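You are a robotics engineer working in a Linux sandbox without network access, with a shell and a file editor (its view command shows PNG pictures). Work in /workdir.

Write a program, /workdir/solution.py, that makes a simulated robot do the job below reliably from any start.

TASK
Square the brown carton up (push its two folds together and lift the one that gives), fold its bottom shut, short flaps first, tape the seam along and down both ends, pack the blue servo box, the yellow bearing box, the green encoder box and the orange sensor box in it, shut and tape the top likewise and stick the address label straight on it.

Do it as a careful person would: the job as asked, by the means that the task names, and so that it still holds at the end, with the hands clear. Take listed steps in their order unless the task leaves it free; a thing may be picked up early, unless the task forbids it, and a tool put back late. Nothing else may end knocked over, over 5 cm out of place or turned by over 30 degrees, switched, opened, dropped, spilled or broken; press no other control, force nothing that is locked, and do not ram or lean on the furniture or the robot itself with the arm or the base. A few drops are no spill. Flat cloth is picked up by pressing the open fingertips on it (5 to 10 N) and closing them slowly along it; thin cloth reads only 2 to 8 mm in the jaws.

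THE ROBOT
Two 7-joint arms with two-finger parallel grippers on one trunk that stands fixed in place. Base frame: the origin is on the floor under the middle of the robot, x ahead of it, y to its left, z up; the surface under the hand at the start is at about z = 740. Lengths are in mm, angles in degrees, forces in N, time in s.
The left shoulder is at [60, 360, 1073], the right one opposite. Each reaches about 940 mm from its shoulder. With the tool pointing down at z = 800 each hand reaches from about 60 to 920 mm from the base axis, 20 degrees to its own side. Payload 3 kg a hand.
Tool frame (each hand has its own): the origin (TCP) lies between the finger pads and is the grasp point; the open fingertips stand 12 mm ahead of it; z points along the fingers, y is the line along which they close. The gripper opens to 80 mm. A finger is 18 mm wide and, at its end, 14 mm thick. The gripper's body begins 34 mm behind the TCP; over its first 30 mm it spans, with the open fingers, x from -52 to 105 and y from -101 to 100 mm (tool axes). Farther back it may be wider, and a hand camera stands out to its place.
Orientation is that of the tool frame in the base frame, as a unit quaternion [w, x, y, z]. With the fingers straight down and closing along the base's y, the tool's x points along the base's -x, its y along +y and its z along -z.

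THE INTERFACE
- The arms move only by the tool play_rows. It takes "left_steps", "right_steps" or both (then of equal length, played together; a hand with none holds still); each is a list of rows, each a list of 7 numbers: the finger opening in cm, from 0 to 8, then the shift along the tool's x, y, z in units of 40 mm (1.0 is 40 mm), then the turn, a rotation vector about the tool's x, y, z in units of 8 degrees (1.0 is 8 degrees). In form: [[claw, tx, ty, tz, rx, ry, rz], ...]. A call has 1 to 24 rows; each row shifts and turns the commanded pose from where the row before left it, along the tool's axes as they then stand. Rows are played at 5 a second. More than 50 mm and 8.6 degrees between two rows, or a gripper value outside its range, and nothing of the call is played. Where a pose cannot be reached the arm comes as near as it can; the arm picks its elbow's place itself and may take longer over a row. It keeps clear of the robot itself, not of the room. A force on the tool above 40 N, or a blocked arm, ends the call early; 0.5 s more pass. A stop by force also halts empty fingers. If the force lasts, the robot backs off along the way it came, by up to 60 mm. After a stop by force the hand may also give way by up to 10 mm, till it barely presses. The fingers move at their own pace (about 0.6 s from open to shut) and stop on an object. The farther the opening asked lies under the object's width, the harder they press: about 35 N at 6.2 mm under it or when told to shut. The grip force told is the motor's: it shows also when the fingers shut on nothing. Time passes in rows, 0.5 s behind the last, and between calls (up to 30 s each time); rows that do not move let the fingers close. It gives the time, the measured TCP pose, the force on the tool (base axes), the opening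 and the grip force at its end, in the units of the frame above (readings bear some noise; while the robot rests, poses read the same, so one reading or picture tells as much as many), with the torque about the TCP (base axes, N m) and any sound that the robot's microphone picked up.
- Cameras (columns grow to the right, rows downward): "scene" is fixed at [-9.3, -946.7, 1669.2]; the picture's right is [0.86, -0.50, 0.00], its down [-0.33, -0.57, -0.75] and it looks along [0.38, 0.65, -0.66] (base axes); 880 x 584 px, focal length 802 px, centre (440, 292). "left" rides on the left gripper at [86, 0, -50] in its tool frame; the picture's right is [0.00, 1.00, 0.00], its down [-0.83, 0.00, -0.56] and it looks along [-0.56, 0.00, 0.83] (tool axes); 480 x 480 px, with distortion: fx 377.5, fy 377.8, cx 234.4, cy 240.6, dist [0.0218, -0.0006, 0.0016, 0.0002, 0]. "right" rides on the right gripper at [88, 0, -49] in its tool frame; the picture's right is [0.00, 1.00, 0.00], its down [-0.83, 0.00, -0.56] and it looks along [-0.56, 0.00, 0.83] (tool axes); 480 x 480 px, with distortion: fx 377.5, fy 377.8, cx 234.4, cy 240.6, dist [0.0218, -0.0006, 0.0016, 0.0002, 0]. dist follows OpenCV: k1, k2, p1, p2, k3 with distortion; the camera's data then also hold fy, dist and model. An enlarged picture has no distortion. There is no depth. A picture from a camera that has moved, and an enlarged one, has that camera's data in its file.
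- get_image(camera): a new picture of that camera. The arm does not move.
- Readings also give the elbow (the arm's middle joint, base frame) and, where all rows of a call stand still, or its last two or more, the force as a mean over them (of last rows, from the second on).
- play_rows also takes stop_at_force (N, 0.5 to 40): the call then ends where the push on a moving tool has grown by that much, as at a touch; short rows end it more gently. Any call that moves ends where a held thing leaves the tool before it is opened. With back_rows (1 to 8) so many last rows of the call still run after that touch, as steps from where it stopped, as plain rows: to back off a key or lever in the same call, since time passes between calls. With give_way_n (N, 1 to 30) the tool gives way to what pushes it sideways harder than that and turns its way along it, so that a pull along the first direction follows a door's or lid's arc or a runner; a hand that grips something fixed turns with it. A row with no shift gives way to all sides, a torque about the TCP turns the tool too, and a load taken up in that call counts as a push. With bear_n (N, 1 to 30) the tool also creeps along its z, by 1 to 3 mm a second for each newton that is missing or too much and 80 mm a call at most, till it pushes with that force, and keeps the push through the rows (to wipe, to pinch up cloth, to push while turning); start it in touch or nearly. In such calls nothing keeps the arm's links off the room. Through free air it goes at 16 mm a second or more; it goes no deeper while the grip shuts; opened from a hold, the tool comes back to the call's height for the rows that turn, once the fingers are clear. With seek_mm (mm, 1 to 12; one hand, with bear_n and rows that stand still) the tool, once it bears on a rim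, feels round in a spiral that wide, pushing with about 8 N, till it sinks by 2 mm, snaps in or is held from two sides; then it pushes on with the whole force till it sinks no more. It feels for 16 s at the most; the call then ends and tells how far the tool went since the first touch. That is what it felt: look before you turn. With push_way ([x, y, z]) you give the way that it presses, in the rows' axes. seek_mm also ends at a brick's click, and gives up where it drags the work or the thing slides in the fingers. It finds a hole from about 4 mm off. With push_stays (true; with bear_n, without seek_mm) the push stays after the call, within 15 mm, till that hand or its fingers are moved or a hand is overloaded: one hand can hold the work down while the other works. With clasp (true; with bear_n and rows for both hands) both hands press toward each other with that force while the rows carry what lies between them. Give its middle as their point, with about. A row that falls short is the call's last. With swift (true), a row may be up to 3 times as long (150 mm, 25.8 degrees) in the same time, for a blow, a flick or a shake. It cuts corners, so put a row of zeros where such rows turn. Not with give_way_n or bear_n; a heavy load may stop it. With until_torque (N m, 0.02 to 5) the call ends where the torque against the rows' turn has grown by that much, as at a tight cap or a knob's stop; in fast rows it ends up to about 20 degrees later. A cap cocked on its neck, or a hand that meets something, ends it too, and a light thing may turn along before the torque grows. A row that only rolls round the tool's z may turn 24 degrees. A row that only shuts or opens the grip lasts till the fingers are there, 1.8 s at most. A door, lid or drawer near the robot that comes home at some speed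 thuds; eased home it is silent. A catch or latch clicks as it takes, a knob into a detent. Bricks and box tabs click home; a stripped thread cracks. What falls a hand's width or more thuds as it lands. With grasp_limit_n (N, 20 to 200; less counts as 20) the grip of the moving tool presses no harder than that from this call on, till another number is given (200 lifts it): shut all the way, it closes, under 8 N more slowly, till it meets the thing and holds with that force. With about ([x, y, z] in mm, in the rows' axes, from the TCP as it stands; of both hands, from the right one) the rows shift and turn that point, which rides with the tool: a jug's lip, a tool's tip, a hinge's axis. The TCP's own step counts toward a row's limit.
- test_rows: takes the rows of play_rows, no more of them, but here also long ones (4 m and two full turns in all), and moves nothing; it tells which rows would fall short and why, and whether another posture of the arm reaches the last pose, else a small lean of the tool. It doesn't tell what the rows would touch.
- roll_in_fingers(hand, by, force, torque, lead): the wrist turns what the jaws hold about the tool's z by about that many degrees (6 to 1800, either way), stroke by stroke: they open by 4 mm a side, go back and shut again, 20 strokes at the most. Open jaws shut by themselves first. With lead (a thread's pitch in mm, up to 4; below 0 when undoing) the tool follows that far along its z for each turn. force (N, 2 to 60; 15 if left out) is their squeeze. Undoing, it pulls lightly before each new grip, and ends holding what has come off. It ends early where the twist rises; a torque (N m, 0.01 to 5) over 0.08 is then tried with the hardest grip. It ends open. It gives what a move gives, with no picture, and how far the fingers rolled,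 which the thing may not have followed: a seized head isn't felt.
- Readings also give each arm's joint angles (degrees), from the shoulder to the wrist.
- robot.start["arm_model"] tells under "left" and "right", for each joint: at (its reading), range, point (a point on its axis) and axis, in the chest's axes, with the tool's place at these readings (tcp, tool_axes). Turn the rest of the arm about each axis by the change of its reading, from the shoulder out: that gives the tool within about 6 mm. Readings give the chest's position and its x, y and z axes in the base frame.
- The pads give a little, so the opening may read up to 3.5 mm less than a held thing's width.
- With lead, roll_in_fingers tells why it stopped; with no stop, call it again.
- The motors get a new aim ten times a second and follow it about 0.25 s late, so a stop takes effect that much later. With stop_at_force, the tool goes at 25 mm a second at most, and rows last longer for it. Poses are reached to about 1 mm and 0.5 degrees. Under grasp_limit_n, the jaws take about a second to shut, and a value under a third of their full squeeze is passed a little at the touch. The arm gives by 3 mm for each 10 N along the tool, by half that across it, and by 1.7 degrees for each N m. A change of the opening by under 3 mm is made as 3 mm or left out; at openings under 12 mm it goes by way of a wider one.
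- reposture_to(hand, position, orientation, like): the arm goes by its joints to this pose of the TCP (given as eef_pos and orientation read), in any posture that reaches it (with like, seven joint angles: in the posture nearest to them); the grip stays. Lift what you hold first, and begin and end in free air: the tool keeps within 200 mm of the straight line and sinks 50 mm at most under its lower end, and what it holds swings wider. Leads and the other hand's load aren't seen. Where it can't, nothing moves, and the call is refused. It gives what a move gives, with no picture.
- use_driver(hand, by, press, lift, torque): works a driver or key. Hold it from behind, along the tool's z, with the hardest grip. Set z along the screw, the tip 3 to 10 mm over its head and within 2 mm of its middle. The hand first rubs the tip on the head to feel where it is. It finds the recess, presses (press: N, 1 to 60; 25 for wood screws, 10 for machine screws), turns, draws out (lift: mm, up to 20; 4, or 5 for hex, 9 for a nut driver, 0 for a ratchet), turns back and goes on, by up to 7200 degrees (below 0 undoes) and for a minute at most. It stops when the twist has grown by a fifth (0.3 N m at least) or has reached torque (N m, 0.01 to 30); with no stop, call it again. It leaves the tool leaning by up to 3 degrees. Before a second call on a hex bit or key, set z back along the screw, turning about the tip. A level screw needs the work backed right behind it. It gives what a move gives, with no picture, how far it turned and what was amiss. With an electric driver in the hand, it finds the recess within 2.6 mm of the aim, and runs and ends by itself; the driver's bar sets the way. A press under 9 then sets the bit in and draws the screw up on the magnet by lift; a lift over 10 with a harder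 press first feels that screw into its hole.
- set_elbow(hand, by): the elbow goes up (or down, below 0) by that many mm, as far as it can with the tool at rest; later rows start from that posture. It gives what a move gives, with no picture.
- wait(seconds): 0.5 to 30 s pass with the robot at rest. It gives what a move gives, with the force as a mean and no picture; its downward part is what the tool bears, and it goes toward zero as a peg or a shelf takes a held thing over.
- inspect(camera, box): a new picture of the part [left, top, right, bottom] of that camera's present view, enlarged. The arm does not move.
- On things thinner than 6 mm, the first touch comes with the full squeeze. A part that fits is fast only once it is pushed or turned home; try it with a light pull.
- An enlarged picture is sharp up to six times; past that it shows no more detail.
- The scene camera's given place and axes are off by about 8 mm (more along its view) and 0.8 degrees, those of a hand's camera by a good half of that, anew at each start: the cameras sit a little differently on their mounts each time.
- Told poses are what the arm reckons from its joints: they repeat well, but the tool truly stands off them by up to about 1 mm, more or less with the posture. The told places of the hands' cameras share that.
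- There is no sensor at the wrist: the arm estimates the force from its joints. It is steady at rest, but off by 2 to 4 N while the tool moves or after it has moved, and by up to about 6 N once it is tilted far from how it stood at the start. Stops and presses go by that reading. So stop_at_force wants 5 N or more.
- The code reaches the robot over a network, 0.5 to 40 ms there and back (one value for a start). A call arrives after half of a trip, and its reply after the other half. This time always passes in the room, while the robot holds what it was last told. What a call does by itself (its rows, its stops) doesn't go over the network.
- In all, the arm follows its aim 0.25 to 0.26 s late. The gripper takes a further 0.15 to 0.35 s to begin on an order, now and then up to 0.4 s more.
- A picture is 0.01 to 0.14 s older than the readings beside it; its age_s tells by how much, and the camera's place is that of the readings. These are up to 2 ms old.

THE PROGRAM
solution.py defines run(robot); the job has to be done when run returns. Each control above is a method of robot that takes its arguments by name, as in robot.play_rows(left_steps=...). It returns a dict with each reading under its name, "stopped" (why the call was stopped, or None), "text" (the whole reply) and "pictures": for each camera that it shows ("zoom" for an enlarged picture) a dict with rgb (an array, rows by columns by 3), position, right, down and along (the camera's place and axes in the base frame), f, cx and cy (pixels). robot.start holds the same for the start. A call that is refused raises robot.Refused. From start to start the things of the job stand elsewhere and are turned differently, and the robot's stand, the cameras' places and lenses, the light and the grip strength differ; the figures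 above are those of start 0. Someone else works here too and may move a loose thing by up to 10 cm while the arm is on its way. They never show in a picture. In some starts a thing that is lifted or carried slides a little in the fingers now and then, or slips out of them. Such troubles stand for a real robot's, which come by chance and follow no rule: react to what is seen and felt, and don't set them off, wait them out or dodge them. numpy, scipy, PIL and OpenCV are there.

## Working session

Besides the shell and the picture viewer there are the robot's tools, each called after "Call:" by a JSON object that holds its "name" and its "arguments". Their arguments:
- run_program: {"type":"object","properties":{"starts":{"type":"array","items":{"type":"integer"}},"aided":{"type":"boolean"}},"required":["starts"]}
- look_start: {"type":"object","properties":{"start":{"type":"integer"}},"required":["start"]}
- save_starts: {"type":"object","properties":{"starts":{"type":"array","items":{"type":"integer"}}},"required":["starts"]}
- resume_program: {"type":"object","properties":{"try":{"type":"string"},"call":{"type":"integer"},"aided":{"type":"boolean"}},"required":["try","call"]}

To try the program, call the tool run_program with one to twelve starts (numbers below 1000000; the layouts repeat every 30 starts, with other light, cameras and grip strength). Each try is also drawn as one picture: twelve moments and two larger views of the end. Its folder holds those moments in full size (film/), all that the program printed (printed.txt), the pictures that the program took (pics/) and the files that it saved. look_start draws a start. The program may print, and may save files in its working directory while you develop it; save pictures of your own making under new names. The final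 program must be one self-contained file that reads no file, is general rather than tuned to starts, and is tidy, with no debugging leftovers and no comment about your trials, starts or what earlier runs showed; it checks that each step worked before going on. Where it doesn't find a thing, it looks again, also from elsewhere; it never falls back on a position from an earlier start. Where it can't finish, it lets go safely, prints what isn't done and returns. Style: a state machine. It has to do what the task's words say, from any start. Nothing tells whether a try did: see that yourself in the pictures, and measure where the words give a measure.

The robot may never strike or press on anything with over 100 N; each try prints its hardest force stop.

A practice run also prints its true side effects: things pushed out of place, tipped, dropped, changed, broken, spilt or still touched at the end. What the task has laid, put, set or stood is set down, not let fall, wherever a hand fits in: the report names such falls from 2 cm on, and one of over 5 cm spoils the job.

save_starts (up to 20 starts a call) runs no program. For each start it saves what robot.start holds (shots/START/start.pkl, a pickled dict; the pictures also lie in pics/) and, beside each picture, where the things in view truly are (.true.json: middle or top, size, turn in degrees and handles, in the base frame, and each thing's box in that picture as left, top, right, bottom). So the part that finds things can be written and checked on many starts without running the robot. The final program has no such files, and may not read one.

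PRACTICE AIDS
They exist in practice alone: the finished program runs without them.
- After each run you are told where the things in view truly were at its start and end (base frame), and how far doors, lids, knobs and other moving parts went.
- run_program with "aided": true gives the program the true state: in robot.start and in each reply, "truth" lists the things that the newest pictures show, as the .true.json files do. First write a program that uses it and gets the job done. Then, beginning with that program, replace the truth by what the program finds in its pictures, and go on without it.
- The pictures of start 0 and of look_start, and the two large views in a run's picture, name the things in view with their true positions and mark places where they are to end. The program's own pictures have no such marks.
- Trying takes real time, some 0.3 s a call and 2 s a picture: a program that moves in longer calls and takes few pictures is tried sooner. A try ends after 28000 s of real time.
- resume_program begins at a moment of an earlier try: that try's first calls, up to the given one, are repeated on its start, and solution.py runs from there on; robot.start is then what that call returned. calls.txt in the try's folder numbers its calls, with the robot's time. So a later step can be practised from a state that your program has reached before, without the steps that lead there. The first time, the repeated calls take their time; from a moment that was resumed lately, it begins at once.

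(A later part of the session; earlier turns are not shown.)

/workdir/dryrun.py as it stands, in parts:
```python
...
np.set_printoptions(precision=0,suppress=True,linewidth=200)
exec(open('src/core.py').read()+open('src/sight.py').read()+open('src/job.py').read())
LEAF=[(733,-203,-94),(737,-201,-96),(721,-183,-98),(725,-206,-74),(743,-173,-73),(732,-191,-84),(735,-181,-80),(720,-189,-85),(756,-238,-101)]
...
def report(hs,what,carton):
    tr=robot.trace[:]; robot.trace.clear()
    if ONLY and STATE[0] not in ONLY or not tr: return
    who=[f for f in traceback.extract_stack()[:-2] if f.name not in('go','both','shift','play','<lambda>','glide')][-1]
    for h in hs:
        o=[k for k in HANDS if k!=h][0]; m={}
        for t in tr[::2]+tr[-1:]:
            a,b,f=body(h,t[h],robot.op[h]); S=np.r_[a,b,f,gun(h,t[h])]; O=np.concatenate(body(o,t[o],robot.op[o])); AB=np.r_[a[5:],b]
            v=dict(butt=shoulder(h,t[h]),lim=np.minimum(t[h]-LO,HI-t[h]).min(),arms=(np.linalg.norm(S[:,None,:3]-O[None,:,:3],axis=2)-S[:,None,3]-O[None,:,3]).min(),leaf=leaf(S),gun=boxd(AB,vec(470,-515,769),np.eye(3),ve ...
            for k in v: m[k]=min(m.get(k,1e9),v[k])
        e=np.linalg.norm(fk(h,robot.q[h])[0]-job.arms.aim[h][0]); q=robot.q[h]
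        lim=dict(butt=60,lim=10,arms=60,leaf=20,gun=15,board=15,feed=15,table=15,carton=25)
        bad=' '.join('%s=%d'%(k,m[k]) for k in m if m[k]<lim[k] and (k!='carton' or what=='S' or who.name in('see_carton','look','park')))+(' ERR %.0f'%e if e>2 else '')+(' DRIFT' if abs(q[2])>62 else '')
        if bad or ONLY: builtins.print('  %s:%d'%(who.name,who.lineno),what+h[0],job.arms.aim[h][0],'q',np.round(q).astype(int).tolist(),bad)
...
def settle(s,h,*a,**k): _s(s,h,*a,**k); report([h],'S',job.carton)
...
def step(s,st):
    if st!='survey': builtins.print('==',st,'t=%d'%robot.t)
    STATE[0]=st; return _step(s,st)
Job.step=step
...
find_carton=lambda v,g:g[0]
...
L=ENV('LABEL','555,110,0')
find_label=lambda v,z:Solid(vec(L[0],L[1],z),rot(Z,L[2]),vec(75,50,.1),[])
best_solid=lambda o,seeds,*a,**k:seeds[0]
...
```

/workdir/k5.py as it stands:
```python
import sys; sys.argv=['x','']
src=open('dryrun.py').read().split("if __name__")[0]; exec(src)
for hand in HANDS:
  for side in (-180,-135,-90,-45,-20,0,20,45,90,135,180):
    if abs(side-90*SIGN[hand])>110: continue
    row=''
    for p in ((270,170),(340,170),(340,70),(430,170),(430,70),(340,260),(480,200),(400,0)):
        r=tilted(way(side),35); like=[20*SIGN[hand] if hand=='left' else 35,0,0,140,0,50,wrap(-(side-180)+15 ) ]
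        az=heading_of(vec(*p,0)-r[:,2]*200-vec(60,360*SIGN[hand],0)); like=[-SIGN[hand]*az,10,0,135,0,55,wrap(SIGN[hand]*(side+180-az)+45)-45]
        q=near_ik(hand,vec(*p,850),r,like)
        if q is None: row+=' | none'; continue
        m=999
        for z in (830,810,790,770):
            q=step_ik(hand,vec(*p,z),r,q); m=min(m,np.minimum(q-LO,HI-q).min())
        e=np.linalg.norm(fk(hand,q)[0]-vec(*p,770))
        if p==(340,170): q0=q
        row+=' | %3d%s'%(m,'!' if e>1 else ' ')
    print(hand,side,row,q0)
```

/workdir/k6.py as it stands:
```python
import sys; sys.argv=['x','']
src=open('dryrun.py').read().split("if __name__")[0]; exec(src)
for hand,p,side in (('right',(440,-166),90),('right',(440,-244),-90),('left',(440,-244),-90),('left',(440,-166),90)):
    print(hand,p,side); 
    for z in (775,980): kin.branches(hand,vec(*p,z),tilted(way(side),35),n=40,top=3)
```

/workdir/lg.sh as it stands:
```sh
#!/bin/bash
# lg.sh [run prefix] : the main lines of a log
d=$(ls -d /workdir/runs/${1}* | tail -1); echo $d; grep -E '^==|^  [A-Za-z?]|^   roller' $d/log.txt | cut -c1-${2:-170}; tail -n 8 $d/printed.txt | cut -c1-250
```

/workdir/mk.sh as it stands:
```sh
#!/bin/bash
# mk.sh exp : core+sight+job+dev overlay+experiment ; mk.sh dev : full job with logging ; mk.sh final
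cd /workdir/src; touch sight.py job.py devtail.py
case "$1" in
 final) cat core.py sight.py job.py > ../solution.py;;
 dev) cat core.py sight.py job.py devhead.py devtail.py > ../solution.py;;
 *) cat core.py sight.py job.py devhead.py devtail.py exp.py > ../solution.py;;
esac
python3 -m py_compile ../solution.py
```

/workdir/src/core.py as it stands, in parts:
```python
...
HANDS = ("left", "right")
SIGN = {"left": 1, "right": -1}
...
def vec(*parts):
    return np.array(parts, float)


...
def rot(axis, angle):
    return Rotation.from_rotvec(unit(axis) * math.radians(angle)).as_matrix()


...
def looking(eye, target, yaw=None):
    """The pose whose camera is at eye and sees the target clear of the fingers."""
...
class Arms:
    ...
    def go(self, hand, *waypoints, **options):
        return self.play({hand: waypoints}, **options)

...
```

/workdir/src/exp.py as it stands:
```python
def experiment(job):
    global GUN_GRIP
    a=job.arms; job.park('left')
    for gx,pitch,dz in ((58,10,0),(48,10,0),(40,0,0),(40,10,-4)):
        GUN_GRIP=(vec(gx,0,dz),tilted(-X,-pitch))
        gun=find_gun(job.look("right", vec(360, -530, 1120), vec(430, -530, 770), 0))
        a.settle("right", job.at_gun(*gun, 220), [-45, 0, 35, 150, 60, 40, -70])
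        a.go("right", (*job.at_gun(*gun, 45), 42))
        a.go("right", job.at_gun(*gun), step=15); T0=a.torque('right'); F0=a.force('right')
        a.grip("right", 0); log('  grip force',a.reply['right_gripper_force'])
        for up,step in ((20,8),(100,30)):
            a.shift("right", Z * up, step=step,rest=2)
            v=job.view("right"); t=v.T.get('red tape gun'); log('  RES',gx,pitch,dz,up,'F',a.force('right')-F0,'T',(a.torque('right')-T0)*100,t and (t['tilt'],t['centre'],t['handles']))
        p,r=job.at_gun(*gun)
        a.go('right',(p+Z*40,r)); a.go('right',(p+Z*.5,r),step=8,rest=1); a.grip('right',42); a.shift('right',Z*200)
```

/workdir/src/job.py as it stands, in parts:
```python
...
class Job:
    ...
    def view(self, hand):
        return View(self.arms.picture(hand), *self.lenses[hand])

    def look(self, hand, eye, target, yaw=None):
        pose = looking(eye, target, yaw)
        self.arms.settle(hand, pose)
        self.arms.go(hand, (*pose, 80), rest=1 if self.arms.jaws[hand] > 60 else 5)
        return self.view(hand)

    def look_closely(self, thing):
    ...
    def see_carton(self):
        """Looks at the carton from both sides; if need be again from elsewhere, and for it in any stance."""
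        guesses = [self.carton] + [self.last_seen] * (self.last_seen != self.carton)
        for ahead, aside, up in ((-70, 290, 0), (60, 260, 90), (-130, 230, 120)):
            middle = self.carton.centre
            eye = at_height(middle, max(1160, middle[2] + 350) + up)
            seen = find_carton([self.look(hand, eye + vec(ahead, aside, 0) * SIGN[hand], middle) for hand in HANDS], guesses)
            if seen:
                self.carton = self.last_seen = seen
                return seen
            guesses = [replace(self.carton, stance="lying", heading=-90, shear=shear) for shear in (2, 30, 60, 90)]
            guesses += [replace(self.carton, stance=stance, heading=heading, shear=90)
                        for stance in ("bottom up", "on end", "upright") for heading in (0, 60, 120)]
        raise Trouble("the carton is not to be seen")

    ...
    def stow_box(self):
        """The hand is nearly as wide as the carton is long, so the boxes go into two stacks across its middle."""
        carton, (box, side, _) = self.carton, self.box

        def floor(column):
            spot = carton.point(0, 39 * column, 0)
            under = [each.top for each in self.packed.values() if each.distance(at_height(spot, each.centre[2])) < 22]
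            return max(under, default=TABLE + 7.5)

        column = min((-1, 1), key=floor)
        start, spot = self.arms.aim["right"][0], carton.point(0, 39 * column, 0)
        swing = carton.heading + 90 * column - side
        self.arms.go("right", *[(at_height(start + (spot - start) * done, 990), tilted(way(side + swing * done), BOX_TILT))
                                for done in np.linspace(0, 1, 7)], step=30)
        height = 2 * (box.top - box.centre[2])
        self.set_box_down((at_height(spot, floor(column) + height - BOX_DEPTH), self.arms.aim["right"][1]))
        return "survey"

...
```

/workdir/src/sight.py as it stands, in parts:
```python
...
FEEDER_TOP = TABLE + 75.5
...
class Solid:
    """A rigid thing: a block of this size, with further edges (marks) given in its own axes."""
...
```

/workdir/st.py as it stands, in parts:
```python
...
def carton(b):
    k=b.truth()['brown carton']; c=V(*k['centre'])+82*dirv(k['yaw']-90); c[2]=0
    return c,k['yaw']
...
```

```bash
cd /workdir && python3 k6.py 2>&1 | head -40; python3 k5.py | head -30
```

```text
right (440, -166) 90
r q [48, 23, -25, 144, 94, 41, 27] margin 29 elbow [ 215 -242 1335] wrist [ 400 -221  989]
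r q [-3, 23, 25, 144, 85, 23, 27] margin 29 elbow [ 253 -336 1335] wrist [ 400 -221  989]
r q [-46, 44, 57, 153, 15, -2, 76] margin 20 elbow [ 284 -493 1270] wrist [ 354 -268  956]
r q [-29, -21, 46, 152, 66, 55, 61] margin 22 elbow [  35 -279 1388] wrist [ 363 -249 1174]
r q [24, -15, -5, 153, 52, 42, 69] margin 20 elbow [  60 -368 1399] wrist [ 358 -259 1168]
r q [69, -25, -51, 156, 28, 31, 86] margin 17 elbow [  90 -462 1382] wrist [ 352 -279 1153]
right (440, -244) -90
r q [-39, 50, 64, 137, -79, 80, -6] margin 36 elbow [ 311 -470 1250] wrist [ 431 -197  995]
r q [9, 23, 16, 140, -54, 49, -18] margin 33 elbow [ 251 -307 1332] wrist [ 413 -194  993]
r q [45, 23, -18, 142, -39, 40, -28] margin 31 elbow [ 216 -239 1333] wrist [ 399 -189  989]
r q [71, -11, -41, 142, -38, 72, -37] margin 32 elbow [ 112 -374 1395] wrist [ 387 -183 1190]
r q [23, -8, 6, 143, -32, 68, -43] margin 31 elbow [  90 -338 1397] wrist [ 380 -178 1187]
r q [-21, -13, 49, 144, -24, 64, -49] margin 30 elbow [  66 -295 1393] wrist [ 373 -172 1182]
left (440, -244) -90
l q [55, 48, 6, 97, 72, 15, 80] margin 39 elbow [ 221  117 1221] wrist [ 353 -138  953]
l q [19, 61, 36, 101, -40, 3, -198] margin 10 elbow [ 336  215 1170] wrist [413 -57 897]
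l q [29, 54, 31, 104, 15, 1, 119] margin 0 elbow [ 298  177 1201] wrist [363 -91 920]
l q [74, 26, -19, 106, 57, 30, 103] margin 16 elbow [ 143  166 1322] wrist [ 354 -109 1138]
l q [4, 42, 57, 109, -29, 20, -201] margin 7 elbow [ 299  276 1279] wrist [ 408  -58 1102]
l q [37, 26, 22, 109, 30, 20, 119] margin 0 elbow [ 207  211 1323] wrist [ 363  -90 1125]
left (440, -166) 90
l q [76, 64, -26, 66, 5, 83, -35] margin 34 elbow [ 173   62 1144] wrist [ 390 -225  986]
l q [39, 67, 34, 64, -46, 93, -13] margin 31 elbow [ 277  124 1133] wrist [ 420 -214  994]
l q [-83, -97, 94, 62, 66, 103, -57] margin 1 elbow [ 101   39 1026] wrist [ 366 -245  972]
l q [62, 45, -3, 64, -15, 102, -30] margin 53 elbow [ 198  114 1238] wrist [ 396 -222 1193]
l q [40, 50, 35, 62, -39, 109, -19] margin 48 elbow [ 250  141 1223] wrist [ 411 -217 1197]
left -20  | none |   0  |   0! |  17  |   0! | none | none |   2  [  55.   15.  -17.  157. -164.   26.    4.]
left 0  | none |  11  |  20  |   0! |  10  |   2  |   0! |  35  [  49.   15.  -11.  157. -136.   27.   -6.]
left 20  |   2  |  10  |  21  |  22  |  31  |   3  |  27  |  36  [  46.   15.   -6.  157. -109.   30.  -12.]
left 45  |   6  |  13  |  26  |  24  |  36  |   5  |  29  |  42  [ 47.  16.  -5. 155. -79.  34. -16.]
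left 90  |  16  |  24  |  38  |  36  |  49  |  14  |  40  |  57  [ 48.  20.  -5. 147. -35.  44. -15.]
left 135  |  21  |  31  |  44  |  45  |  58  |  22  |  52  |  60  [ 37.  22.  -1. 141.  -6.  51.  -4.]
left 180  |  17  |  28  |  38  |  44  |  53  |  22  |  52  |  56  [ 25.  21.   3. 144.  19.  49.  11.]
right -180  |  57  |  52  |  57  |  42  |  54  |  39  |  28  |  56  [45. 47. 11. 96. 22. 61. 39.]
right -135  |  50  |  44  |  57  |  32  |  49  |  15! | none |  60  [57. 54.  3. 79.  6. 81. 12.]
right -90  |  50  |  46  |  59  |  37  |  53  |  20! | none |  57  [ 70.  53.  -5.  82. -10.  78. -19.]
right -45  |  56  |  54  |  49  |  48  |  57  |  40  |  40  |  42  [ 81.  45. -13. 101. -27.  54. -44.]
right -20  |  56  |  57  |  41  |  52  |  49  |  46  |  45  |  36  [ 86.  41. -18. 112. -40.  37. -54.]
right 0  |  49  |  53  |  38  |  46  |  46  |  49  |  46  |  35  [ 90.  40. -25. 118. -53.  21. -59.]
right 20  |  46  |  27  |  38  |  26  |  13  |  40  |  32  |   2  [ 110.   50.  -42.  127.   -1.   -6. -115.]
```

```bash
cd /workdir && python3 - <<'EOF'
p='src/job.py'; s=open(p).read()
s=s.replace("""        swing = carton.heading + 90 * column - side
""","""        swing = carton.heading - 180 - 90 * column - side
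""")
s=s.replace("""    def look(self, hand, eye, target, yaw=None):
        pose = looking(eye, target, yaw)
        self.arms.settle(hand, pose)
        self.arms.go(hand, (*pose, 80), rest=1 if self.arms.jaws[hand] > 60 else 5)
        return self.view(hand)
""","""    def aim_camera(self, hand, eye, target, yaw=None):
        pose = looking(eye, target, yaw)
        self.arms.settle(hand, pose)
        self.arms.go(hand, (*pose, 80), rest=1 if self.arms.jaws[hand] > 60 else 5)

    def look(self, hand, eye, target, yaw=None):
        self.aim_camera(hand, eye, target, yaw)
        return self.view(hand)
""")
s=s.replace("""            seen = find_carton([self.look(hand, eye + vec(ahead, aside, 0) * SIGN[hand], middle) for hand in HANDS], guesses)
""","""            for hand in sorted(HANDS, key=lambda hand: SIGN[hand] * (self.arms.aim[hand][0] - middle)[1]):
                self.aim_camera(hand, eye + vec(ahead, aside, 0) * SIGN[hand], middle)
            seen = find_carton([self.view(hand) for hand in HANDS], guesses)
""")
open(p,'w').write(s)
p='dryrun.py'; s=open(p).read()
s=s.replace("find_label=lambda v,z:Solid(vec(L[0],L[1],z),rot(Z,L[2]),vec(75,50,.1),[])","SEEN=set()\nfind_label=lambda v,z:Solid(vec(L[0],L[1],z),rot(Z,L[2] if z==FEEDER_TOP else job.carton.heading),vec(75,50,.1),[]) if z==FEEDER_TOP or 'stick_label' in SEEN else None")
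s=s.replace("STATE[0]=st; return","STATE[0]=st; SEEN.add(st); return")
s=s.replace("who.name in('see_carton','look','park')","who.name in('aim_camera',)")
open(p,'w').write(s)
EOF
python3 dryrun.py 2>&1 | grep -v -E "roll:|tape:|fold_long_flaps:|_gun:" 
```

```text
== calibrate t=0
  calibrate:780 r [ 484.  114. 1076.] q [23, 16, 23, 100, 15, 65, 110] lim=9
== slide_flat t=38
== square t=56
  square:865 l [440.   4. 766.] q [45, 29, -2, 131, 2, 20, -48] board=11 feed=-4
  square:867 l [440.  -8. 754.] q [46, 32, -1, 129, 2, 19, -47] board=0 feed=0
  square:867 r [ 440. -411.  755.] q [-55, 28, 38, 148, -77, 25, -36] gun=6
  square:868 l [440. -22. 754.] q [47, 33, -1, 127, 2, 20, -46] board=0 feed=14
  square:868 r [ 440. -401.  755.] q [-54, 28, 38, 148, -77, 25, -35] gun=6
  square:871 l [440. -17. 754.] q [46, 33, -1, 128, 1, 20, -46] board=0
  square:871 r [ 440. -395.  804.] q [-60, 17, 47, 154, -59, 24, -48] gun=12
  square:871 l [ 440. -106.  757.] q [37, 39, 13, 120, 8, 11, -52] arms=52 board=-8
  square:871 r [ 440. -353.  913.] q [-67, -15, 86, 151, -39, 54, -43] arms=52 DRIFT
  square:876 l [ 450.  130. 1050.] q [15, -18, 12, 143, 21, 51, -77] board=-13
  square:882 r [ 440. -266.  865.] q [-84, -26, 116, 144, -22, 52, -43]  DRIFT
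  square:884 r [ 440. -375.  916.] q [-66, -18, 82, 153, -39, 50, -46]  DRIFT
  square:885 r [ 440. -390.  976.] q [-48, -26, 62, 153, -31, 53, -59]  DRIFT
== stand_bottom_up t=95
  clasp_and_turn:916 r [ 420. -395.  862.] q [-24, 33, -11, 132, 59, 103, -5] gun=12
  clasp_and_turn:917 r [ 420. -381.  862.] q [-23, 32, -10, 134, 60, 102, -5] gun=12
  clasp_and_turn:920 l [479. -92. 920.] q [7, 31, 26, 126, 113, 67, 92] feed=14
  clasp_and_turn:924 l [479. -92. 891.] q [8, 35, 25, 124, 113, 67, 90] board=10 feed=2
  clasp_and_turn:924 r [ 479. -334.  891.] q [-14, 30, -11, 131, 69, 102, 91] gun=2
  clasp_and_turn:925 l [479. -80. 891.] q [6, 35, 25, 126, 112, 68, 90] board=5 feed=-8
  clasp_and_turn:925 r [ 479. -346.  891.] q [-15, 30, -11, 130, 68, 103, 91] gun=-4
== fold_both_short_flaps t=131
  fold_both_short_flaps:977 l [440. -79. 906.] q [41, 19, 9, 120, -4, 41, 52] arms=58
  fold_both_short_flaps:977 r [ 440. -347.  906.] q [-25, -12, 29, 159, 11, 32, -6] arms=58
== steer t=155
== fold_long_flaps t=172
== take_gun t=190
== tape t=206
== return_gun t=263
== check_tape t=282
== stand_upright t=293
  clasp_and_turn:916 l [421. -76. 883.] q [20, 24, 22, 142, 150, 67, 66] board=6
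  clasp_and_turn:916 r [ 530. -256.  882.] q [-9, 44, -1, 103, 54, 111, 90] leaf=-8
  clasp_and_turn:917 l [428. -88. 883.] q [20, 25, 22, 139, 151, 66, 66] board=6
  clasp_and_turn:917 r [ 523. -244.  882.] q [-8, 43, 0, 105, 54, 110, 90] leaf=-8
  clasp_and_turn:920 l [ 418. -113.  888.] q [27, 25, 15, 133, 129, 60, -12] board=13
  clasp_and_turn:920 r [ 419. -296.  886.] q [-22, 24, -1, 143, 68, 95, -13] leaf=-5
== stand_upright t=328
  clasp_and_turn:915 Sl [ 459.  -63. 1067.] q [13, 6, 17, 132, 102, 72, 110] lim=8
  clasp_and_turn:916 l [459. -99. 877.] q [16, 35, 17, 122, 105, 70, 90] board=12 feed=11
  clasp_and_turn:920 r [ 417. -297.  834.] q [-19, 26, -2, 145, 72, 84, -12] gun=12
  clasp_and_turn:924 l [ 417. -113.  821.] q [25, 36, 15, 128, 127, 63, -13] board=7
  clasp_and_turn:924 r [ 417. -297.  821.] q [-19, 29, -2, 144, 72, 84, -13] gun=0
  clasp_and_turn:925 l [ 417. -102.  821.] q [24, 35, 15, 130, 127, 64, -13] board=7
  clasp_and_turn:925 r [ 417. -308.  821.] q [-20, 29, -3, 143, 71, 84, -13] gun=0
== spread_long_flaps t=362
  spread_long_flaps:1037 l [ 440. -145.  917.] q [49, 21, 3, 118, 16, 30, -51] arms=54
  spread_long_flaps:1037 r [ 440. -265.  917.] q [1, -11, 10, 158, 31, 34, -104] arms=54
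== count_boxes t=379
== pick_box t=379
   grip ['green'] side -2 width 62
  pick_box:1186 r [350. 181. 779.] q [77, 38, -13, 114, -60, 29, -56] board=10
  pick_box:1193 r [350. 181. 839.] q [76, 30, -10, 117, -56, 33, -62] board=10
== stow_box t=403
== count_boxes t=425
== pick_box t=437
   grip ['blue'] side -2 width 70
== stow_box t=458
== count_boxes t=486
== pick_box t=498
   grip ['orange'] side -2 width 48
  pick_box:1186 r [346.  87. 781.] q [67, 29, -6, 129, -80, 29, -42] board=12
  pick_box:1193 r [346.  87. 841.] q [65, 20, -4, 133, -72, 31, -52] board=12
== stow_box t=518
== count_boxes t=539
== pick_box t=550
   grip ['yellow'] side -2 width 52
  pick_box:1186 r [431.  84. 773.] q [63, 35, -12, 121, -79, 22, -49] board=4
  pick_box:1193 r [431.  84. 833.] q [61, 26, -10, 125, -72, 25, -58] board=4
== stow_box t=571
== count_boxes t=598
== steer t=617
  steer:960 r [ 553. -119.  976.] q [2, 7, 24, 125, -4, 48, -93] arms=36
== fold_short_flap t=631
== fold_short_flap t=656
== fold_long_flaps t=681
== take_gun t=702
== tape t=717
== return_gun t=774
== check_tape t=794
  aim_camera:757 Sr [ 361. -296. 1046.] q [10, -47, -2, 164, 7, 59, -68] lim=9
  aim_camera:758 r [ 361. -296. 1046.] q [10, -47, -2, 164, 7, 59, -68] lim=9
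== check_label t=805
== take_label t=812
  take_label:1252 r [524. 110. 828.] q [43, 36, 7, 111, -96, 38, 41] board=-6
  take_label:1255 r [494. 110. 915.] q [42, 23, 11, 118, -86, 39, 33] board=-6
== stick_label t=830
== check_label t=859
The carton is packed, taped and labelled.
== recover t=863
== withdraw t=864
t=867
```

```bash
cd /workdir && ./mk.sh dev && echo "MAX_RECOVER=2" >> solution.py
```

```text
(no output)
```

Call:
{"name": "run_program", "arguments": {"starts": [4,5,6,10], "aided": true}}

```text
start 4: the program ran to its end; ended at 618 s after 270 calls; force stops 0; side effects: sp encoder is still touched; picture: runs/058_start4/film.png
truly, at the start (base frame, mm): blue servo box middle [421.0, 180.0, 769.0], turned -83.0 degrees; brown carton inside top [358.0, -110.0, 823.0], turned -102.0 degrees; yellow bearing box middle [433.0, 86.0, 763.0], turned -83.0 degrees; green encoder box middle [336.0, 169.0, 766.0], turned -83.0 degrees; orange sensor box middle [348.0, 75.0, 767.0], turned -83.0 degrees; address label middle [549.0, 120.0, 815.0], turned -112.0 degrees; label feeder middle [591.0, 103.0, 777.0], turned -112.0 degrees; brown carton back top flap middle [458.0, -295.0, 751.0], turned to 0.0 degrees (shut 90.0, open 0.0); brown carton front top flap middle [491.0, -139.0, 742.0], turned to 0.0 degrees (shut 90.0, open 0.0); brown carton right top flap middle [447.0, -324.0, 745.0], turned to -0.0 degrees (shut 90.0, open 0.0); brown carton back wall middle [368.0, -276.0, 751.0], turned to 178.0 degrees (shut 90.0, open 0.0); brown carton left top flap middle [494.0, -109.0, 748.0], turned to 0.0 degrees (shut 90.0, open 0.0); picking board middle [379.0, 129.0, 744.0], turned -83.0 degrees; brown carton right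 wall middle [362.0, -306.0, 745.0], turned to 2.0 degrees (shut 90.0, open 0.0); brown carton left wall middle [408.0, -90.0, 748.0], turned to 2.0 degrees (shut 90.0, open 0.0); brown carton back bottom flap middle [279.0, -257.0, 751.0], turned to 0.0 degrees (shut 90.0, open 0.0)
truly, at the end (base frame, mm): brown carton middle [441.0, -123.0, 792.0], turned -1.0 degrees; blue servo box middle [421.0, 180.0, 769.0], turned -83.0 degrees; yellow bearing box middle [433.0, 86.0, 763.0], turned -83.0 degrees; green encoder box middle [333.0, 167.0, 766.0], turned -83.0 degrees; orange sensor box middle [348.0, 75.0, 767.0], turned -83.0 degrees; address label middle [549.0, 120.0, 815.0], turned -112.0 degrees; picking board middle [379.0, 129.0, 744.0], turned -83.0 degrees; label feeder middle [591.0, 103.0, 777.0], turned -112.0 degrees; brown carton front top flap middle [442.0, -91.0, 868.0], turned to -52.6 degrees (shut 90.0, open 0.0); yellow hose plug middle [324.0, 492.0, 756.0], turned 0.0 degrees; blue hose plug middle [365.0, 492.0, 756.0], turned 0.0 degrees; green hose plug middle [406.0, 492.0, 756.0], turned 0.0 degrees; red hose plug middle [447.0, 492.0, 756.0], turned 0.0 degrees; brown carton front bottom flap middle [441.0, -164.0, 742.0], turned to 90.2 degrees (shut 90.0, open 0.0); brown carton left wall middle [329.0, -204.0, 792.0], turned to 89.9 degrees (shut 90.0, open 0.0); brown carton left bottom flap middle [369.0, -204.0, 746.0], turned to 89.9 degrees (shut 90.0, open 0.0)
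truly, parts that move: brown carton back top flap turns from 90 (shut) to 0 (open) degrees: 0 at the start, -94.4 to 0.7 on the way, -53 at the end; brown carton front top flap turns from 90 (shut) to 0 (open) degrees: 0 at the start, -93.6 to 1 on the way, -52.6 at the end; brown carton right top flap turns from 90 (shut) to 0 (open) degrees: -0 at the start, -0 to 0.1 on the way, 0.1 at the end; brown carton back wall turns from 90 (shut) to 0 (open) degrees: 178 at the start, 45 to 178 on the way, 90.1 at the end; brown carton left top flap turns from 90 (shut) to 0 (open) degrees: 0 at the start, 0 to 1.5 on the way, 1.5 at the end; brown carton right wall turns from 90 (shut) to 0 (open) degrees: 2 at the start, 2 to 135 on the way, 89.9 at the end; brown carton left wall turns from 90 (shut) to 0 (open) degrees: 2 at the start, 2 to 135 on the way, 89.9 at the end; brown carton back bottom flap turns from 90 (shut) to 0 (open) degrees: 0 at the start, -0.1 to 90.3 on the way, 90 at the end
stow_box: stopped in row 6 (right hand): the arm was blocked (forearm on something outside); the commanded pose is now the measured one
pick_box: stopped in row 4 (right hand): the held thing left the tool; the commanded pose is now the measured one
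return_box: something is in the way of the box

start 5: the program ran to its end; ended at 724 s after 326 calls; force stops 0; side effects: sp encoder is still touched; sp carton left top is still touched; picture: runs/058_start5/film.png
truly, at the start (base frame, mm): blue servo box middle [415.0, 184.0, 769.0], turned -88.0 degrees; brown carton inside top [383.0, -134.0, 823.0], turned -73.0 degrees; yellow bearing box middle [417.0, 89.0, 763.0], turned -88.0 degrees; green encoder box middle [329.0, 181.0, 766.0], turned -88.0 degrees; orange sensor box middle [331.0, 86.0, 767.0], turned -88.0 degrees; address label middle [583.0, 156.0, 815.0], turned -111.0 degrees; brown carton back top flap middle [561.0, -246.0, 751.0], turned to -0.0 degrees (shut 90.0, open 0.0); brown carton back wall middle [473.0, -273.0, 751.0], turned to 178.0 degrees (shut 90.0, open 0.0); brown carton right top flap middle [566.0, -276.0, 745.0], turned to -0.0 degrees (shut 90.0, open 0.0); carton leaflet middle [733.0, -203.0, 873.0], turned -94.0 degrees; brown carton right wall middle [482.0, -302.0, 745.0], turned to 2.0 degrees (shut 90.0, open 0.0); brown carton front top flap middle [513.0, -94.0, 742.0], turned to 0.0 degrees (shut 90.0, open 0.0); brown carton left top flap middle [500.0, -66.0, 748.0], turned to 0.0 degrees (shut 90.0, open 0.0); brown carton back bottom flap middle [386.0, -301.0, 751.0], turned to 0.0 degrees (shut 90.0, open 0.0); brown carton left wall middle [417.0, -92.0, 748.0], turned to 2.0 degrees (shut 90.0, open 0.0); brown carton right bottom flap middle [399.0, -328.0, 745.0], turned to -0.0 degrees (shut 90.0, open 0.0)
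truly, at the end (base frame, mm): brown carton middle [441.0, -122.0, 792.0], turned 0.0 degrees; blue servo box middle [415.0, 184.0, 769.0], turned -88.0 degrees; brown carton inside top [442.0, -203.0, 748.0], turned 0.0 degrees; green encoder box middle [446.0, -238.0, 773.0], turned -180.0 degrees; orange sensor box middle [331.0, 86.0, 767.0], turned -88.0 degrees; address label middle [583.0, 156.0, 815.0], turned -111.0 degrees; brown carton back bottom flap middle [442.0, -245.0, 742.0], turned to 90.0 degrees (shut 90.0, open 0.0); brown carton back wall middle [442.0, -285.0, 793.0], turned to 90.2 degrees (shut 90.0, open 0.0); brown carton right bottom flap middle [513.0, -203.0, 746.0], turned to 89.9 degrees (shut 90.0, open 0.0); brown carton front bottom flap middle [441.0, -162.0, 742.0], turned to 90.2 degrees (shut 90.0, open 0.0); brown carton left bottom flap middle [371.0, -204.0, 746.0], turned to 89.9 degrees (shut 90.0, open 0.0); brown carton right wall middle [554.0, -203.0, 793.0], turned to 89.8 degrees (shut 90.0, open 0.0); brown carton back top flap middle [442.0, -317.0, 868.0], turned to -52.5 degrees (shut 90.0, open 0.0); brown carton left wall middle [330.0, -204.0, 792.0], turned to 89.8 degrees (shut 90.0, open 0.0); brown carton right top flap middle [553.0, -202.0, 880.0], turned to 0.3 degrees (shut 90.0, open 0.0); brown carton left top flap middle [332.0, -204.0, 880.0], turned to 2.7 degrees (shut 90.0, open 0.0)
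truly, parts that move: brown carton back top flap turns from 90 (shut) to 0 (open) degrees: -0 at the start, -94 to 1.1 on the way, -52.5 at the end; brown carton back wall turns from 90 (shut) to 0 (open) degrees: 178 at the start, 45 to 178 on the way, 90.2 at the end; brown carton right top flap turns from 90 (shut) to 0 (open) degrees: -0 at the start, -0 to 0.3 on the way, 0.3 at the end; brown carton right wall turns from 90 (shut) to 0 (open) degrees: 2 at the start, 2 to 135 on the way, 89.8 at the end; brown carton front top flap turns from 90 (shut) to 0 (open) degrees: 0 at the start, -93.5 to 1 on the way, -52.3 at the end; brown carton left top flap turns from 90 (shut) to 0 (open) degrees: 0 at the start, 0 to 2.8 on the way, 2.7 at the end; brown carton back bottom flap turns from 90 (shut) to 0 (open) degrees: 0 at the start, 0 to 90.3 on the way, 90 at the end; brown carton left wall turns from 90 (shut) to 0 (open) degrees: 2 at the start, 2 to 135 on the way, 89.8 at the end
stow_box: stopped in row 6 (right hand): the arm was blocked (forearm on something outside); the commanded pose is now the measured one
stow_box: stopped in row 6 (right hand): the arm was blocked (forearm on something outside); the commanded pose is now the measured one
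stow_box: stopped in row 6 (right hand): the arm was blocked (forearm on something outside); the commanded pose is now the measured one

start 6: the program ran to its end; ended at 798 s after 366 calls; force stops 0; side effects: sp encoder is still touched; picture: runs/058_start6/film.png
truly, at the start (base frame, mm): blue servo box middle [423.0, 151.0, 769.0], turned -94.0 degrees; brown carton inside top [347.0, -171.0, 823.0], turned -99.0 degrees; yellow bearing box middle [416.0, 56.0, 763.0], turned -94.0 degrees; green encoder box middle [338.0, 157.0, 766.0], turned -94.0 degrees; orange sensor box middle [330.0, 63.0, 767.0], turned -94.0 degrees; address label middle [529.0, 131.0, 815.0], turned -106.0 degrees; brown carton back top flap middle [456.0, -350.0, 751.0], turned to 0.0 degrees (shut 90.0, open 0.0); brown carton right top flap middle [447.0, -379.0, 745.0], turned to -0.0 degrees (shut 90.0, open 0.0); label feeder middle [573.0, 119.0, 777.0], turned -106.0 degrees; brown carton front top flap middle [481.0, -192.0, 742.0], turned to 0.0 degrees (shut 90.0, open 0.0); carton leaflet middle [770.0, -220.0, 873.0], turned -83.0 degrees; brown carton back wall middle [366.0, -336.0, 751.0], turned to 178.0 degrees (shut 90.0, open 0.0); brown carton left top flap middle [482.0, -162.0, 748.0], turned to 0.0 degrees (shut 90.0, open 0.0); brown carton right wall middle [361.0, -366.0, 745.0], turned to 2.0 degrees (shut 90.0, open 0.0); red tape gun middle [436.0, -563.0, 769.0], turned 21.0 degrees; brown carton left wall middle [396.0, -148.0, 748.0], turned to 2.0 degrees (shut 90.0, open 0.0)
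truly, at the end (base frame, mm): brown carton middle [442.0, -121.0, 792.0], turned -2.0 degrees; blue servo box middle [423.0, 151.0, 769.0], turned -94.0 degrees; green encoder box middle [442.0, -238.0, 784.0], turned 178.0 degrees; orange sensor box middle [330.0, 63.0, 767.0], turned -94.0 degrees; address label middle [529.0, 131.0, 815.0], turned -106.0 degrees; brown carton back wall middle [437.0, -285.0, 792.0], turned to 90.1 degrees (shut 90.0, open 0.0); brown carton back bottom flap middle [438.0, -244.0, 742.0], turned to 90.0 degrees (shut 90.0, open 0.0); brown carton right bottom flap middle [510.0, -205.0, 746.0], turned to 89.9 degrees (shut 90.0, open 0.0); brown carton front bottom flap middle [441.0, -162.0, 742.0], turned to 90.2 degrees (shut 90.0, open 0.0); brown carton left bottom flap middle [368.0, -201.0, 746.0], turned to 89.9 degrees (shut 90.0, open 0.0); brown carton back top flap middle [436.0, -317.0, 868.0], turned to -52.8 degrees (shut 90.0, open 0.0); brown carton right wall middle [551.0, -207.0, 792.0], turned to 89.9 degrees (shut 90.0, open 0.0); brown carton left wall middle [328.0, -199.0, 792.0], turned to 89.9 degrees (shut 90.0, open 0.0); brown carton right top flap middle [551.0, -207.0, 880.0], turned to 0.4 degrees (shut 90.0, open 0.0); brown carton left top flap middle [328.0, -199.0, 880.0], turned to 1.2 degrees (shut 90.0, open 0.0); brown carton front top flap middle [443.0, -89.0, 868.0], turned to -52.6 degrees (shut 90.0, open 0.0)
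truly, parts that move: brown carton back top flap turns from 90 (shut) to 0 (open) degrees: 0 at the start, -94.5 to 1.6 on the way, -52.8 at the end; brown carton right top flap turns from 90 (shut) to 0 (open) degrees: -0 at the start, -0 to 0.5 on the way, 0.4 at the end; brown carton front top flap turns from 90 (shut) to 0 (open) degrees: 0 at the start, -94.2 to 1.2 on the way, -52.6 at the end; brown carton back wall turns from 90 (shut) to 0 (open) degrees: 178 at the start, 45 to 178 on the way, 90.1 at the end; brown carton left top flap turns from 90 (shut) to 0 (open) degrees: 0 at the start, 0 to 1.3 on the way, 1.2 at the end; brown carton right wall turns from 90 (shut) to 0 (open) degrees: 2 at the start, 2 to 135 on the way, 89.9 at the end; brown carton left wall turns from 90 (shut) to 0 (open) degrees: 2 at the start, 2 to 135 on the way, 89.9 at the end; brown carton right bottom flap turns from 90 (shut) to 0 (open) degrees: -0 at the start, -0 to 143.1 on the way, 89.9 at the end
check_tape: the tape falls short
stow_box: stopped in row 5 (right hand): the arm was blocked (forearm on something outside); the commanded pose is now the measured one
stow_box: stopped in row 5 (right hand): the arm was blocked (forearm on something outside); the commanded pose is now the measured one
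stow_box: stopped in row 5 (right hand): the arm was blocked (forearm on something outside); the commanded pose is now the measured one

start 10: the program ran to its end; ended at 715 s after 314 calls; force stops 0; side effects: sp encoder is still touched; sp carton left top is still touched; picture: runs/058_start10/film.png
truly, at the start (base frame, mm): blue servo box middle [441.0, 177.0, 769.0], turned -103.0 degrees; brown carton inside top [438.0, -123.0, 823.0], turned -90.0 degrees; yellow bearing box middle [419.0, 85.0, 763.0], turned -103.0 degrees; green encoder box middle [357.0, 197.0, 766.0], turned -103.0 degrees; orange sensor box middle [336.0, 104.0, 767.0], turned -103.0 degrees; address label middle [536.0, 146.0, 815.0], turned -93.0 degrees; carton leaflet middle [766.0, -191.0, 873.0], turned -91.0 degrees; brown carton back top flap middle [575.0, -283.0, 751.0], turned to 0.0 degrees (shut 90.0, open 0.0); label feeder middle [581.0, 144.0, 777.0], turned -93.0 degrees; brown carton right top flap middle [571.0, -313.0, 745.0], turned to -0.0 degrees (shut 90.0, open 0.0); brown carton front top flap middle [574.0, -123.0, 742.0], turned to 0.0 degrees (shut 90.0, open 0.0); brown carton back wall middle [483.0, -283.0, 751.0], turned to 178.0 degrees (shut 90.0, open 0.0); brown carton left top flap middle [570.0, -93.0, 748.0], turned to 0.0 degrees (shut 90.0, open 0.0); brown carton right wall middle [483.0, -313.0, 745.0], turned to 2.0 degrees (shut 90.0, open 0.0); brown carton left wall middle [483.0, -93.0, 748.0], turned to 2.0 degrees (shut 90.0, open 0.0); brown carton back bottom flap middle [392.0, -283.0, 751.0], turned to 0.0 degrees (shut 90.0, open 0.0)
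truly, at the end (base frame, mm): brown carton middle [442.0, -123.0, 792.0], turned -1.0 degrees; blue servo box middle [441.0, 177.0, 769.0], turned -103.0 degrees; brown carton inside top [440.0, -205.0, 748.0], turned -1.0 degrees; yellow bearing box middle [419.0, 85.0, 763.0], turned -103.0 degrees; green encoder box middle [443.0, -243.0, 775.0], turned 179.0 degrees; address label middle [536.0, 146.0, 815.0], turned -93.0 degrees; brown carton back wall middle [439.0, -287.0, 793.0], turned to 90.1 degrees (shut 90.0, open 0.0); brown carton back bottom flap middle [439.0, -247.0, 742.0], turned to 90.0 degrees (shut 90.0, open 0.0); brown carton right bottom flap middle [511.0, -207.0, 746.0], turned to 89.9 degrees (shut 90.0, open 0.0); brown carton front bottom flap middle [441.0, -164.0, 742.0], turned to 90.2 degrees (shut 90.0, open 0.0); brown carton left bottom flap middle [369.0, -204.0, 746.0], turned to 89.9 degrees (shut 90.0, open 0.0); brown carton back top flap middle [438.0, -319.0, 868.0], turned to -52.7 degrees (shut 90.0, open 0.0); brown carton right wall middle [552.0, -208.0, 793.0], turned to 89.9 degrees (shut 90.0, open 0.0); brown carton left wall middle [328.0, -203.0, 793.0], turned to 89.9 degrees (shut 90.0, open 0.0); brown carton right top flap middle [552.0, -207.0, 880.0], turned to 0.4 degrees (shut 90.0, open 0.0); brown carton left top flap middle [330.0, -203.0, 880.0], turned to 3.0 degrees (shut 90.0, open 0.0)
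truly, parts that move: brown carton back top flap turns from 90 (shut) to 0 (open) degrees: 0 at the start, -94.3 to 0.9 on the way, -52.7 at the end; brown carton right top flap turns from 90 (shut) to 0 (open) degrees: -0 at the start, -0 to 0.4 on the way, 0.4 at the end; brown carton front top flap turns from 90 (shut) to 0 (open) degrees: 0 at the start, -94.1 to 0.4 on the way, -52.7 at the end; brown carton back wall turns from 90 (shut) to 0 (open) degrees: 178 at the start, 45 to 178 on the way, 90.1 at the end; brown carton left top flap turns from 90 (shut) to 0 (open) degrees: 0 at the start, 0 to 3 on the way, 3 at the end; brown carton right wall turns from 90 (shut) to 0 (open) degrees: 2 at the start, 2 to 135 on the way, 89.9 at the end; brown carton left wall turns from 90 (shut) to 0 (open) degrees: 2 at the start, 2 to 135 on the way, 89.9 at the end; brown carton back bottom flap turns from 90 (shut) to 0 (open) degrees: 0 at the start, -0.2 to 90.3 on the way, 90 at the end
stow_box: stopped in row 5 (right hand): the arm was blocked (forearm on something outside); the commanded pose is now the measured one
stow_box: stopped in row 5 (right hand): the arm was blocked (forearm on something outside); the commanded pose is now the measured one
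stow_box: stopped in row 5 (right hand): the arm was blocked (forearm on something outside); the commanded pose is now the measured one
```

```bash
cd /workdir; ./lg.sh 058_start4 200 | grep -v "^  ?? heard"
```

```text
/workdir/runs/058_start4
== #1 calibrate t=0 call 0 cpu 0
  LABEL v1 [549.2 119.5 815.5] h-22.0 tilt 0 0.85 | true [549.0, 120.0, 815.0] h-112.0 tilt 0
== #2 survey t=33 call 20 cpu 5
  CARTON v10 seen lying 385.5 -196.6 h-102.1 s2 [0, 0, 0, 0] 0.74 | true lying 385.3 -197.6 h-102.1 s2 [0, 0, 0, 0] | 4s
== #3 slide_flat t=45 call 24 cpu 9
== #4 survey t=60 call 32 cpu 9
  CARTON v12 seen lying 429.1 -211.9 h-92.9 s2 [0, 0, 0, 0] 0.78 | true lying 429.5 -211.0 h-92.9 s2 [0, 0, 0, 0] | 1s
== #5 square t=67 call 36 cpu 10
== #6 survey t=101 call 50 cpu 10
  CARTON v14 seen lying 425.1 -264.8 h-93.0 s92 [0, 0, 0, 0] 0.73 | true lying 425.6 -264.6 h-92.9 s92 [0, 0, 0, 0] | 1s
== #7 stand_bottom_up t=110 call 54 cpu 12
== #8 survey t=136 call 65 cpu 12
  CARTON v16 seen bottom up 440.6 -212.6 h89.8 s90 [0, 0, 0, 0] 0.68 | true bottom up 440.5 -212.5 h90.3 s90 [0, 0, 0, 0] | 4s
== #9 fold_both_short_flaps t=152 call 69 cpu 16
== #10 survey t=172 call 76 cpu 16
  CARTON v18 seen bottom up 440.2 -211.1 h89.8 s90 [85, 86, 0, 0] 0.67 | true bottom up 440.5 -212.0 h90.3 s90 [83, 85, 0, 0] | 3s
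== #11 steer t=180 call 80 cpu 19
== #12 survey t=196 call 88 cpu 19
  CARTON v20 seen bottom up 458.0 -178.9 h32.4 s90 [85, 87, 0, 0] 0.68 | true bottom up 457.5 -178.5 h32.2 s90 [83, 85, 0, 0] | 4s
== #13 fold_long_flaps t=203 call 92 cpu 23
== #14 survey t=221 call 99 cpu 24
  CARTON v22 seen bottom up 457.6 -179.5 h32.7 s90 [88, 87, 52, 51] 0.65 | true bottom up 457.5 -180.0 h32.4 s90 [87, 87, 51, 52] | 4s
== #15 take_gun t=228 call 103 cpu 28
  GUN v23 [ 355.3 -561.3  769. ] h-5.4 tilt 0 0.81 | true (array([ 354.7, -560.2,  769. ]), -6.0, 0)
  CLOSE v24 [ 355.3 -561.3  769. ] h-5.4 tilt 0 -> [ 357.5 -560.9  769. ] h-5.5 tilt 0
== #16 tape t=251 call 116 cpu 29
== #17 return_gun t=309 call 140 cpu 30
== #18 survey t=322 call 145 cpu 30
  CARTON v26 seen bottom up 458.6 -178.0 h33.0 s90 [90, 90, 90, 90] 0.61 | true bottom up 458.5 -178.0 h32.4 s90 [90, 90, 90, 90] | 4s
== #19 check_tape t=331 call 149 cpu 34
  TAPE v27 #################..##
  TAPE v27 ########
  TAPE v28 #####################
  TAPE v28 ########
== #20 survey t=340 call 156 cpu 34
  CARTON v30 seen bottom up 459.2 -178.6 h32.9 s90 [89, 90, 90, 90] 0.61 | true bottom up 458.5 -178.0 h32.4 s90 [90, 90, 90, 90] | 4s
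== #21 stand_upright t=346 call 161 cpu 38
== #22 survey t=376 call 172 cpu 38
  CARTON v32 seen on end 430.4 -204.6 h-0.6 s90 [0, 0, 0, 0] 0.72 | true on end 430.0 -205.0 h0.0 s90 [0, 0, 0, 0] | 1s
== #23 stand_upright t=387 call 176 cpu 39
== #24 survey t=414 call 187 cpu 39
  CARTON v34 seen upright 440.4 -204.6 h-0.8 s90 [0, 0, 1, 1] 0.66 | true upright 441.0 -205.0 h-0.5 s90 [0, 0, 0, 0] | 4s
== #25 spread_long_flaps t=426 call 191 cpu 43
== #26 survey t=442 call 197 cpu 43
  CARTON v36 seen upright 440.4 -205.5 h-1.0 s90 [0, 0, -51, -52] 0.68 | true upright 440.5 -205.0 h-0.5 s90 [0, 0, -53, -53] | 5s
== #27 count_boxes t=448 call 201 cpu 48
== #28 pick_box t=448 call 201 cpu 48
  BOX v39 green [335.3 168.1 765.2] h97.9 tilt 1 0.79 | true [336.0, 169.0, 766.0] h-83.0 tilt 0
  BOX v39 blue [420.7 179.4 768.3] h97.7 tilt 1 0.76 | true [421.0, 180.0, 769.0] h-83.0 tilt 0
  BOX v39 orange [347.9  73.6 766.9] h-82.5 tilt 0 0.78 | true [348.0, 75.0, 767.0] h-83.0 tilt 0
  BOX v39 yellow [433.3  85.1 763.1] h-82.4 tilt 2 0.74 | true [433.0, 86.0, 763.0] h-83.0 tilt 0
  CLOSE v40 [335.3 168.1 765.2] h97.9 tilt 1 -> [334.1 167.7 765.2] h97.1 tilt 1
== #29 stow_box t=502 call 221 cpu 71
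  ?? the right forearm leant on something, up to 42 N 
  ?? stopped in row 6 (right hand) the arm was blocked (forearm on something outside); the commanded pose is now the measured one
  stopped: stopped in row 6 (right hand): the arm was blocked (forearm on something outside); the commanded pose is now the measured one
  PRINT stow_box: stopped in row 6 (right hand): the arm was blocked (forearm on something outside); the commanded pose is now the measured one
== #30 recover t=516 call 224 cpu 71
  ?? the right forearm leant on something, up to 9 N 
  ?? the right forearm leant on something, up to 9 N 
== #31 return_box t=521 call 226 cpu 71
  ?? stopped in row 7 (right hand) the force on the tool changed by as much as was asked; the commanded pose now lies on the row's line, as far along as the tool got
  stopped: stopped in row 7 (right hand): the force on the tool changed by as much as was asked; the commanded pose now lies on the row's line, as far along as the tool got
== #32 survey t=539 call 231 cpu 71
  CARTON v42 seen upright 439.8 -205.3 h-1.0 s90 [0, 2, -51, -51] 0.69 | true upright 440.5 -205.0 h-0.5 s90 [0, 2, -53, -53] | 4s
== #33 count_boxes t=547 call 235 cpu 76
  BOX v45 green None  | true [336.0, 168.0, 766.0] h-83.0 tilt 0
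  BOX v45 blue None  | true [421.0, 180.0, 769.0] h-83.0 tilt 0
  BOX v45 orange None  | true [348.0, 75.0, 767.0] h-83.0 tilt 0
  BOX v45 yellow None  | true [433.0, 86.0, 763.0] h-83.0 tilt 0
== #34 pick_box t=564 call 246 cpu 77
  BOX v48 green [335.4 166.8 765.1] h97.5 tilt 1 0.78 | true [336.0, 168.0, 766.0] h-83.0 tilt 0
  BOX v48 blue [420.5 179.3 768.2] h97.7 tilt 1 0.77 | true [421.0, 180.0, 769.0] h-83.0 tilt 0
  BOX v48 orange [348.2  73.5 767.8] h-82.4 tilt 1 0.75 | true [348.0, 75.0, 767.0] h-83.0 tilt 0
  BOX v48 yellow [433.4  85.2 762.7] h-82.5 tilt 3 0.75 | true [433.0, 86.0, 763.0] h-83.0 tilt 0
  CLOSE v49 [335.4 166.8 765.1] h97.5 tilt 1 -> [334.6 166.8 765.1] h96.8 tilt 1
  ?? stopped in row 4 (right hand) the held thing left the tool; the commanded pose is now the measured one
  stopped: stopped in row 4 (right hand): the held thing left the tool; the commanded pose is now the measured one
  PRINT pick_box: stopped in row 4 (right hand): the held thing left the tool; the commanded pose is now the measured one
== #35 recover t=604 call 264 cpu 96
== #36 return_box t=608 call 266 cpu 96
  ?? stopped in row 22 (right hand) the force on the tool changed by as much as was asked; the commanded pose now lies on the row's line, as far along as the tool got
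  stopped: stopped in row 22 (right hand): the force on the tool changed by as much as was asked; the commanded pose now lies on the row's line, as far along as the tool got
  PRINT return_box: something is in the way of the box
== #37 recover t=618 call 268 cpu 96
stow_box: stopped in row 6 (right hand): the arm was blocked (forearm on something outside); the commanded pose is now the measured one
pick_box: stopped in row 4 (right hand): the held thing left the tool; the commanded pose is now the measured one
return_box: something is in the way of the box
```

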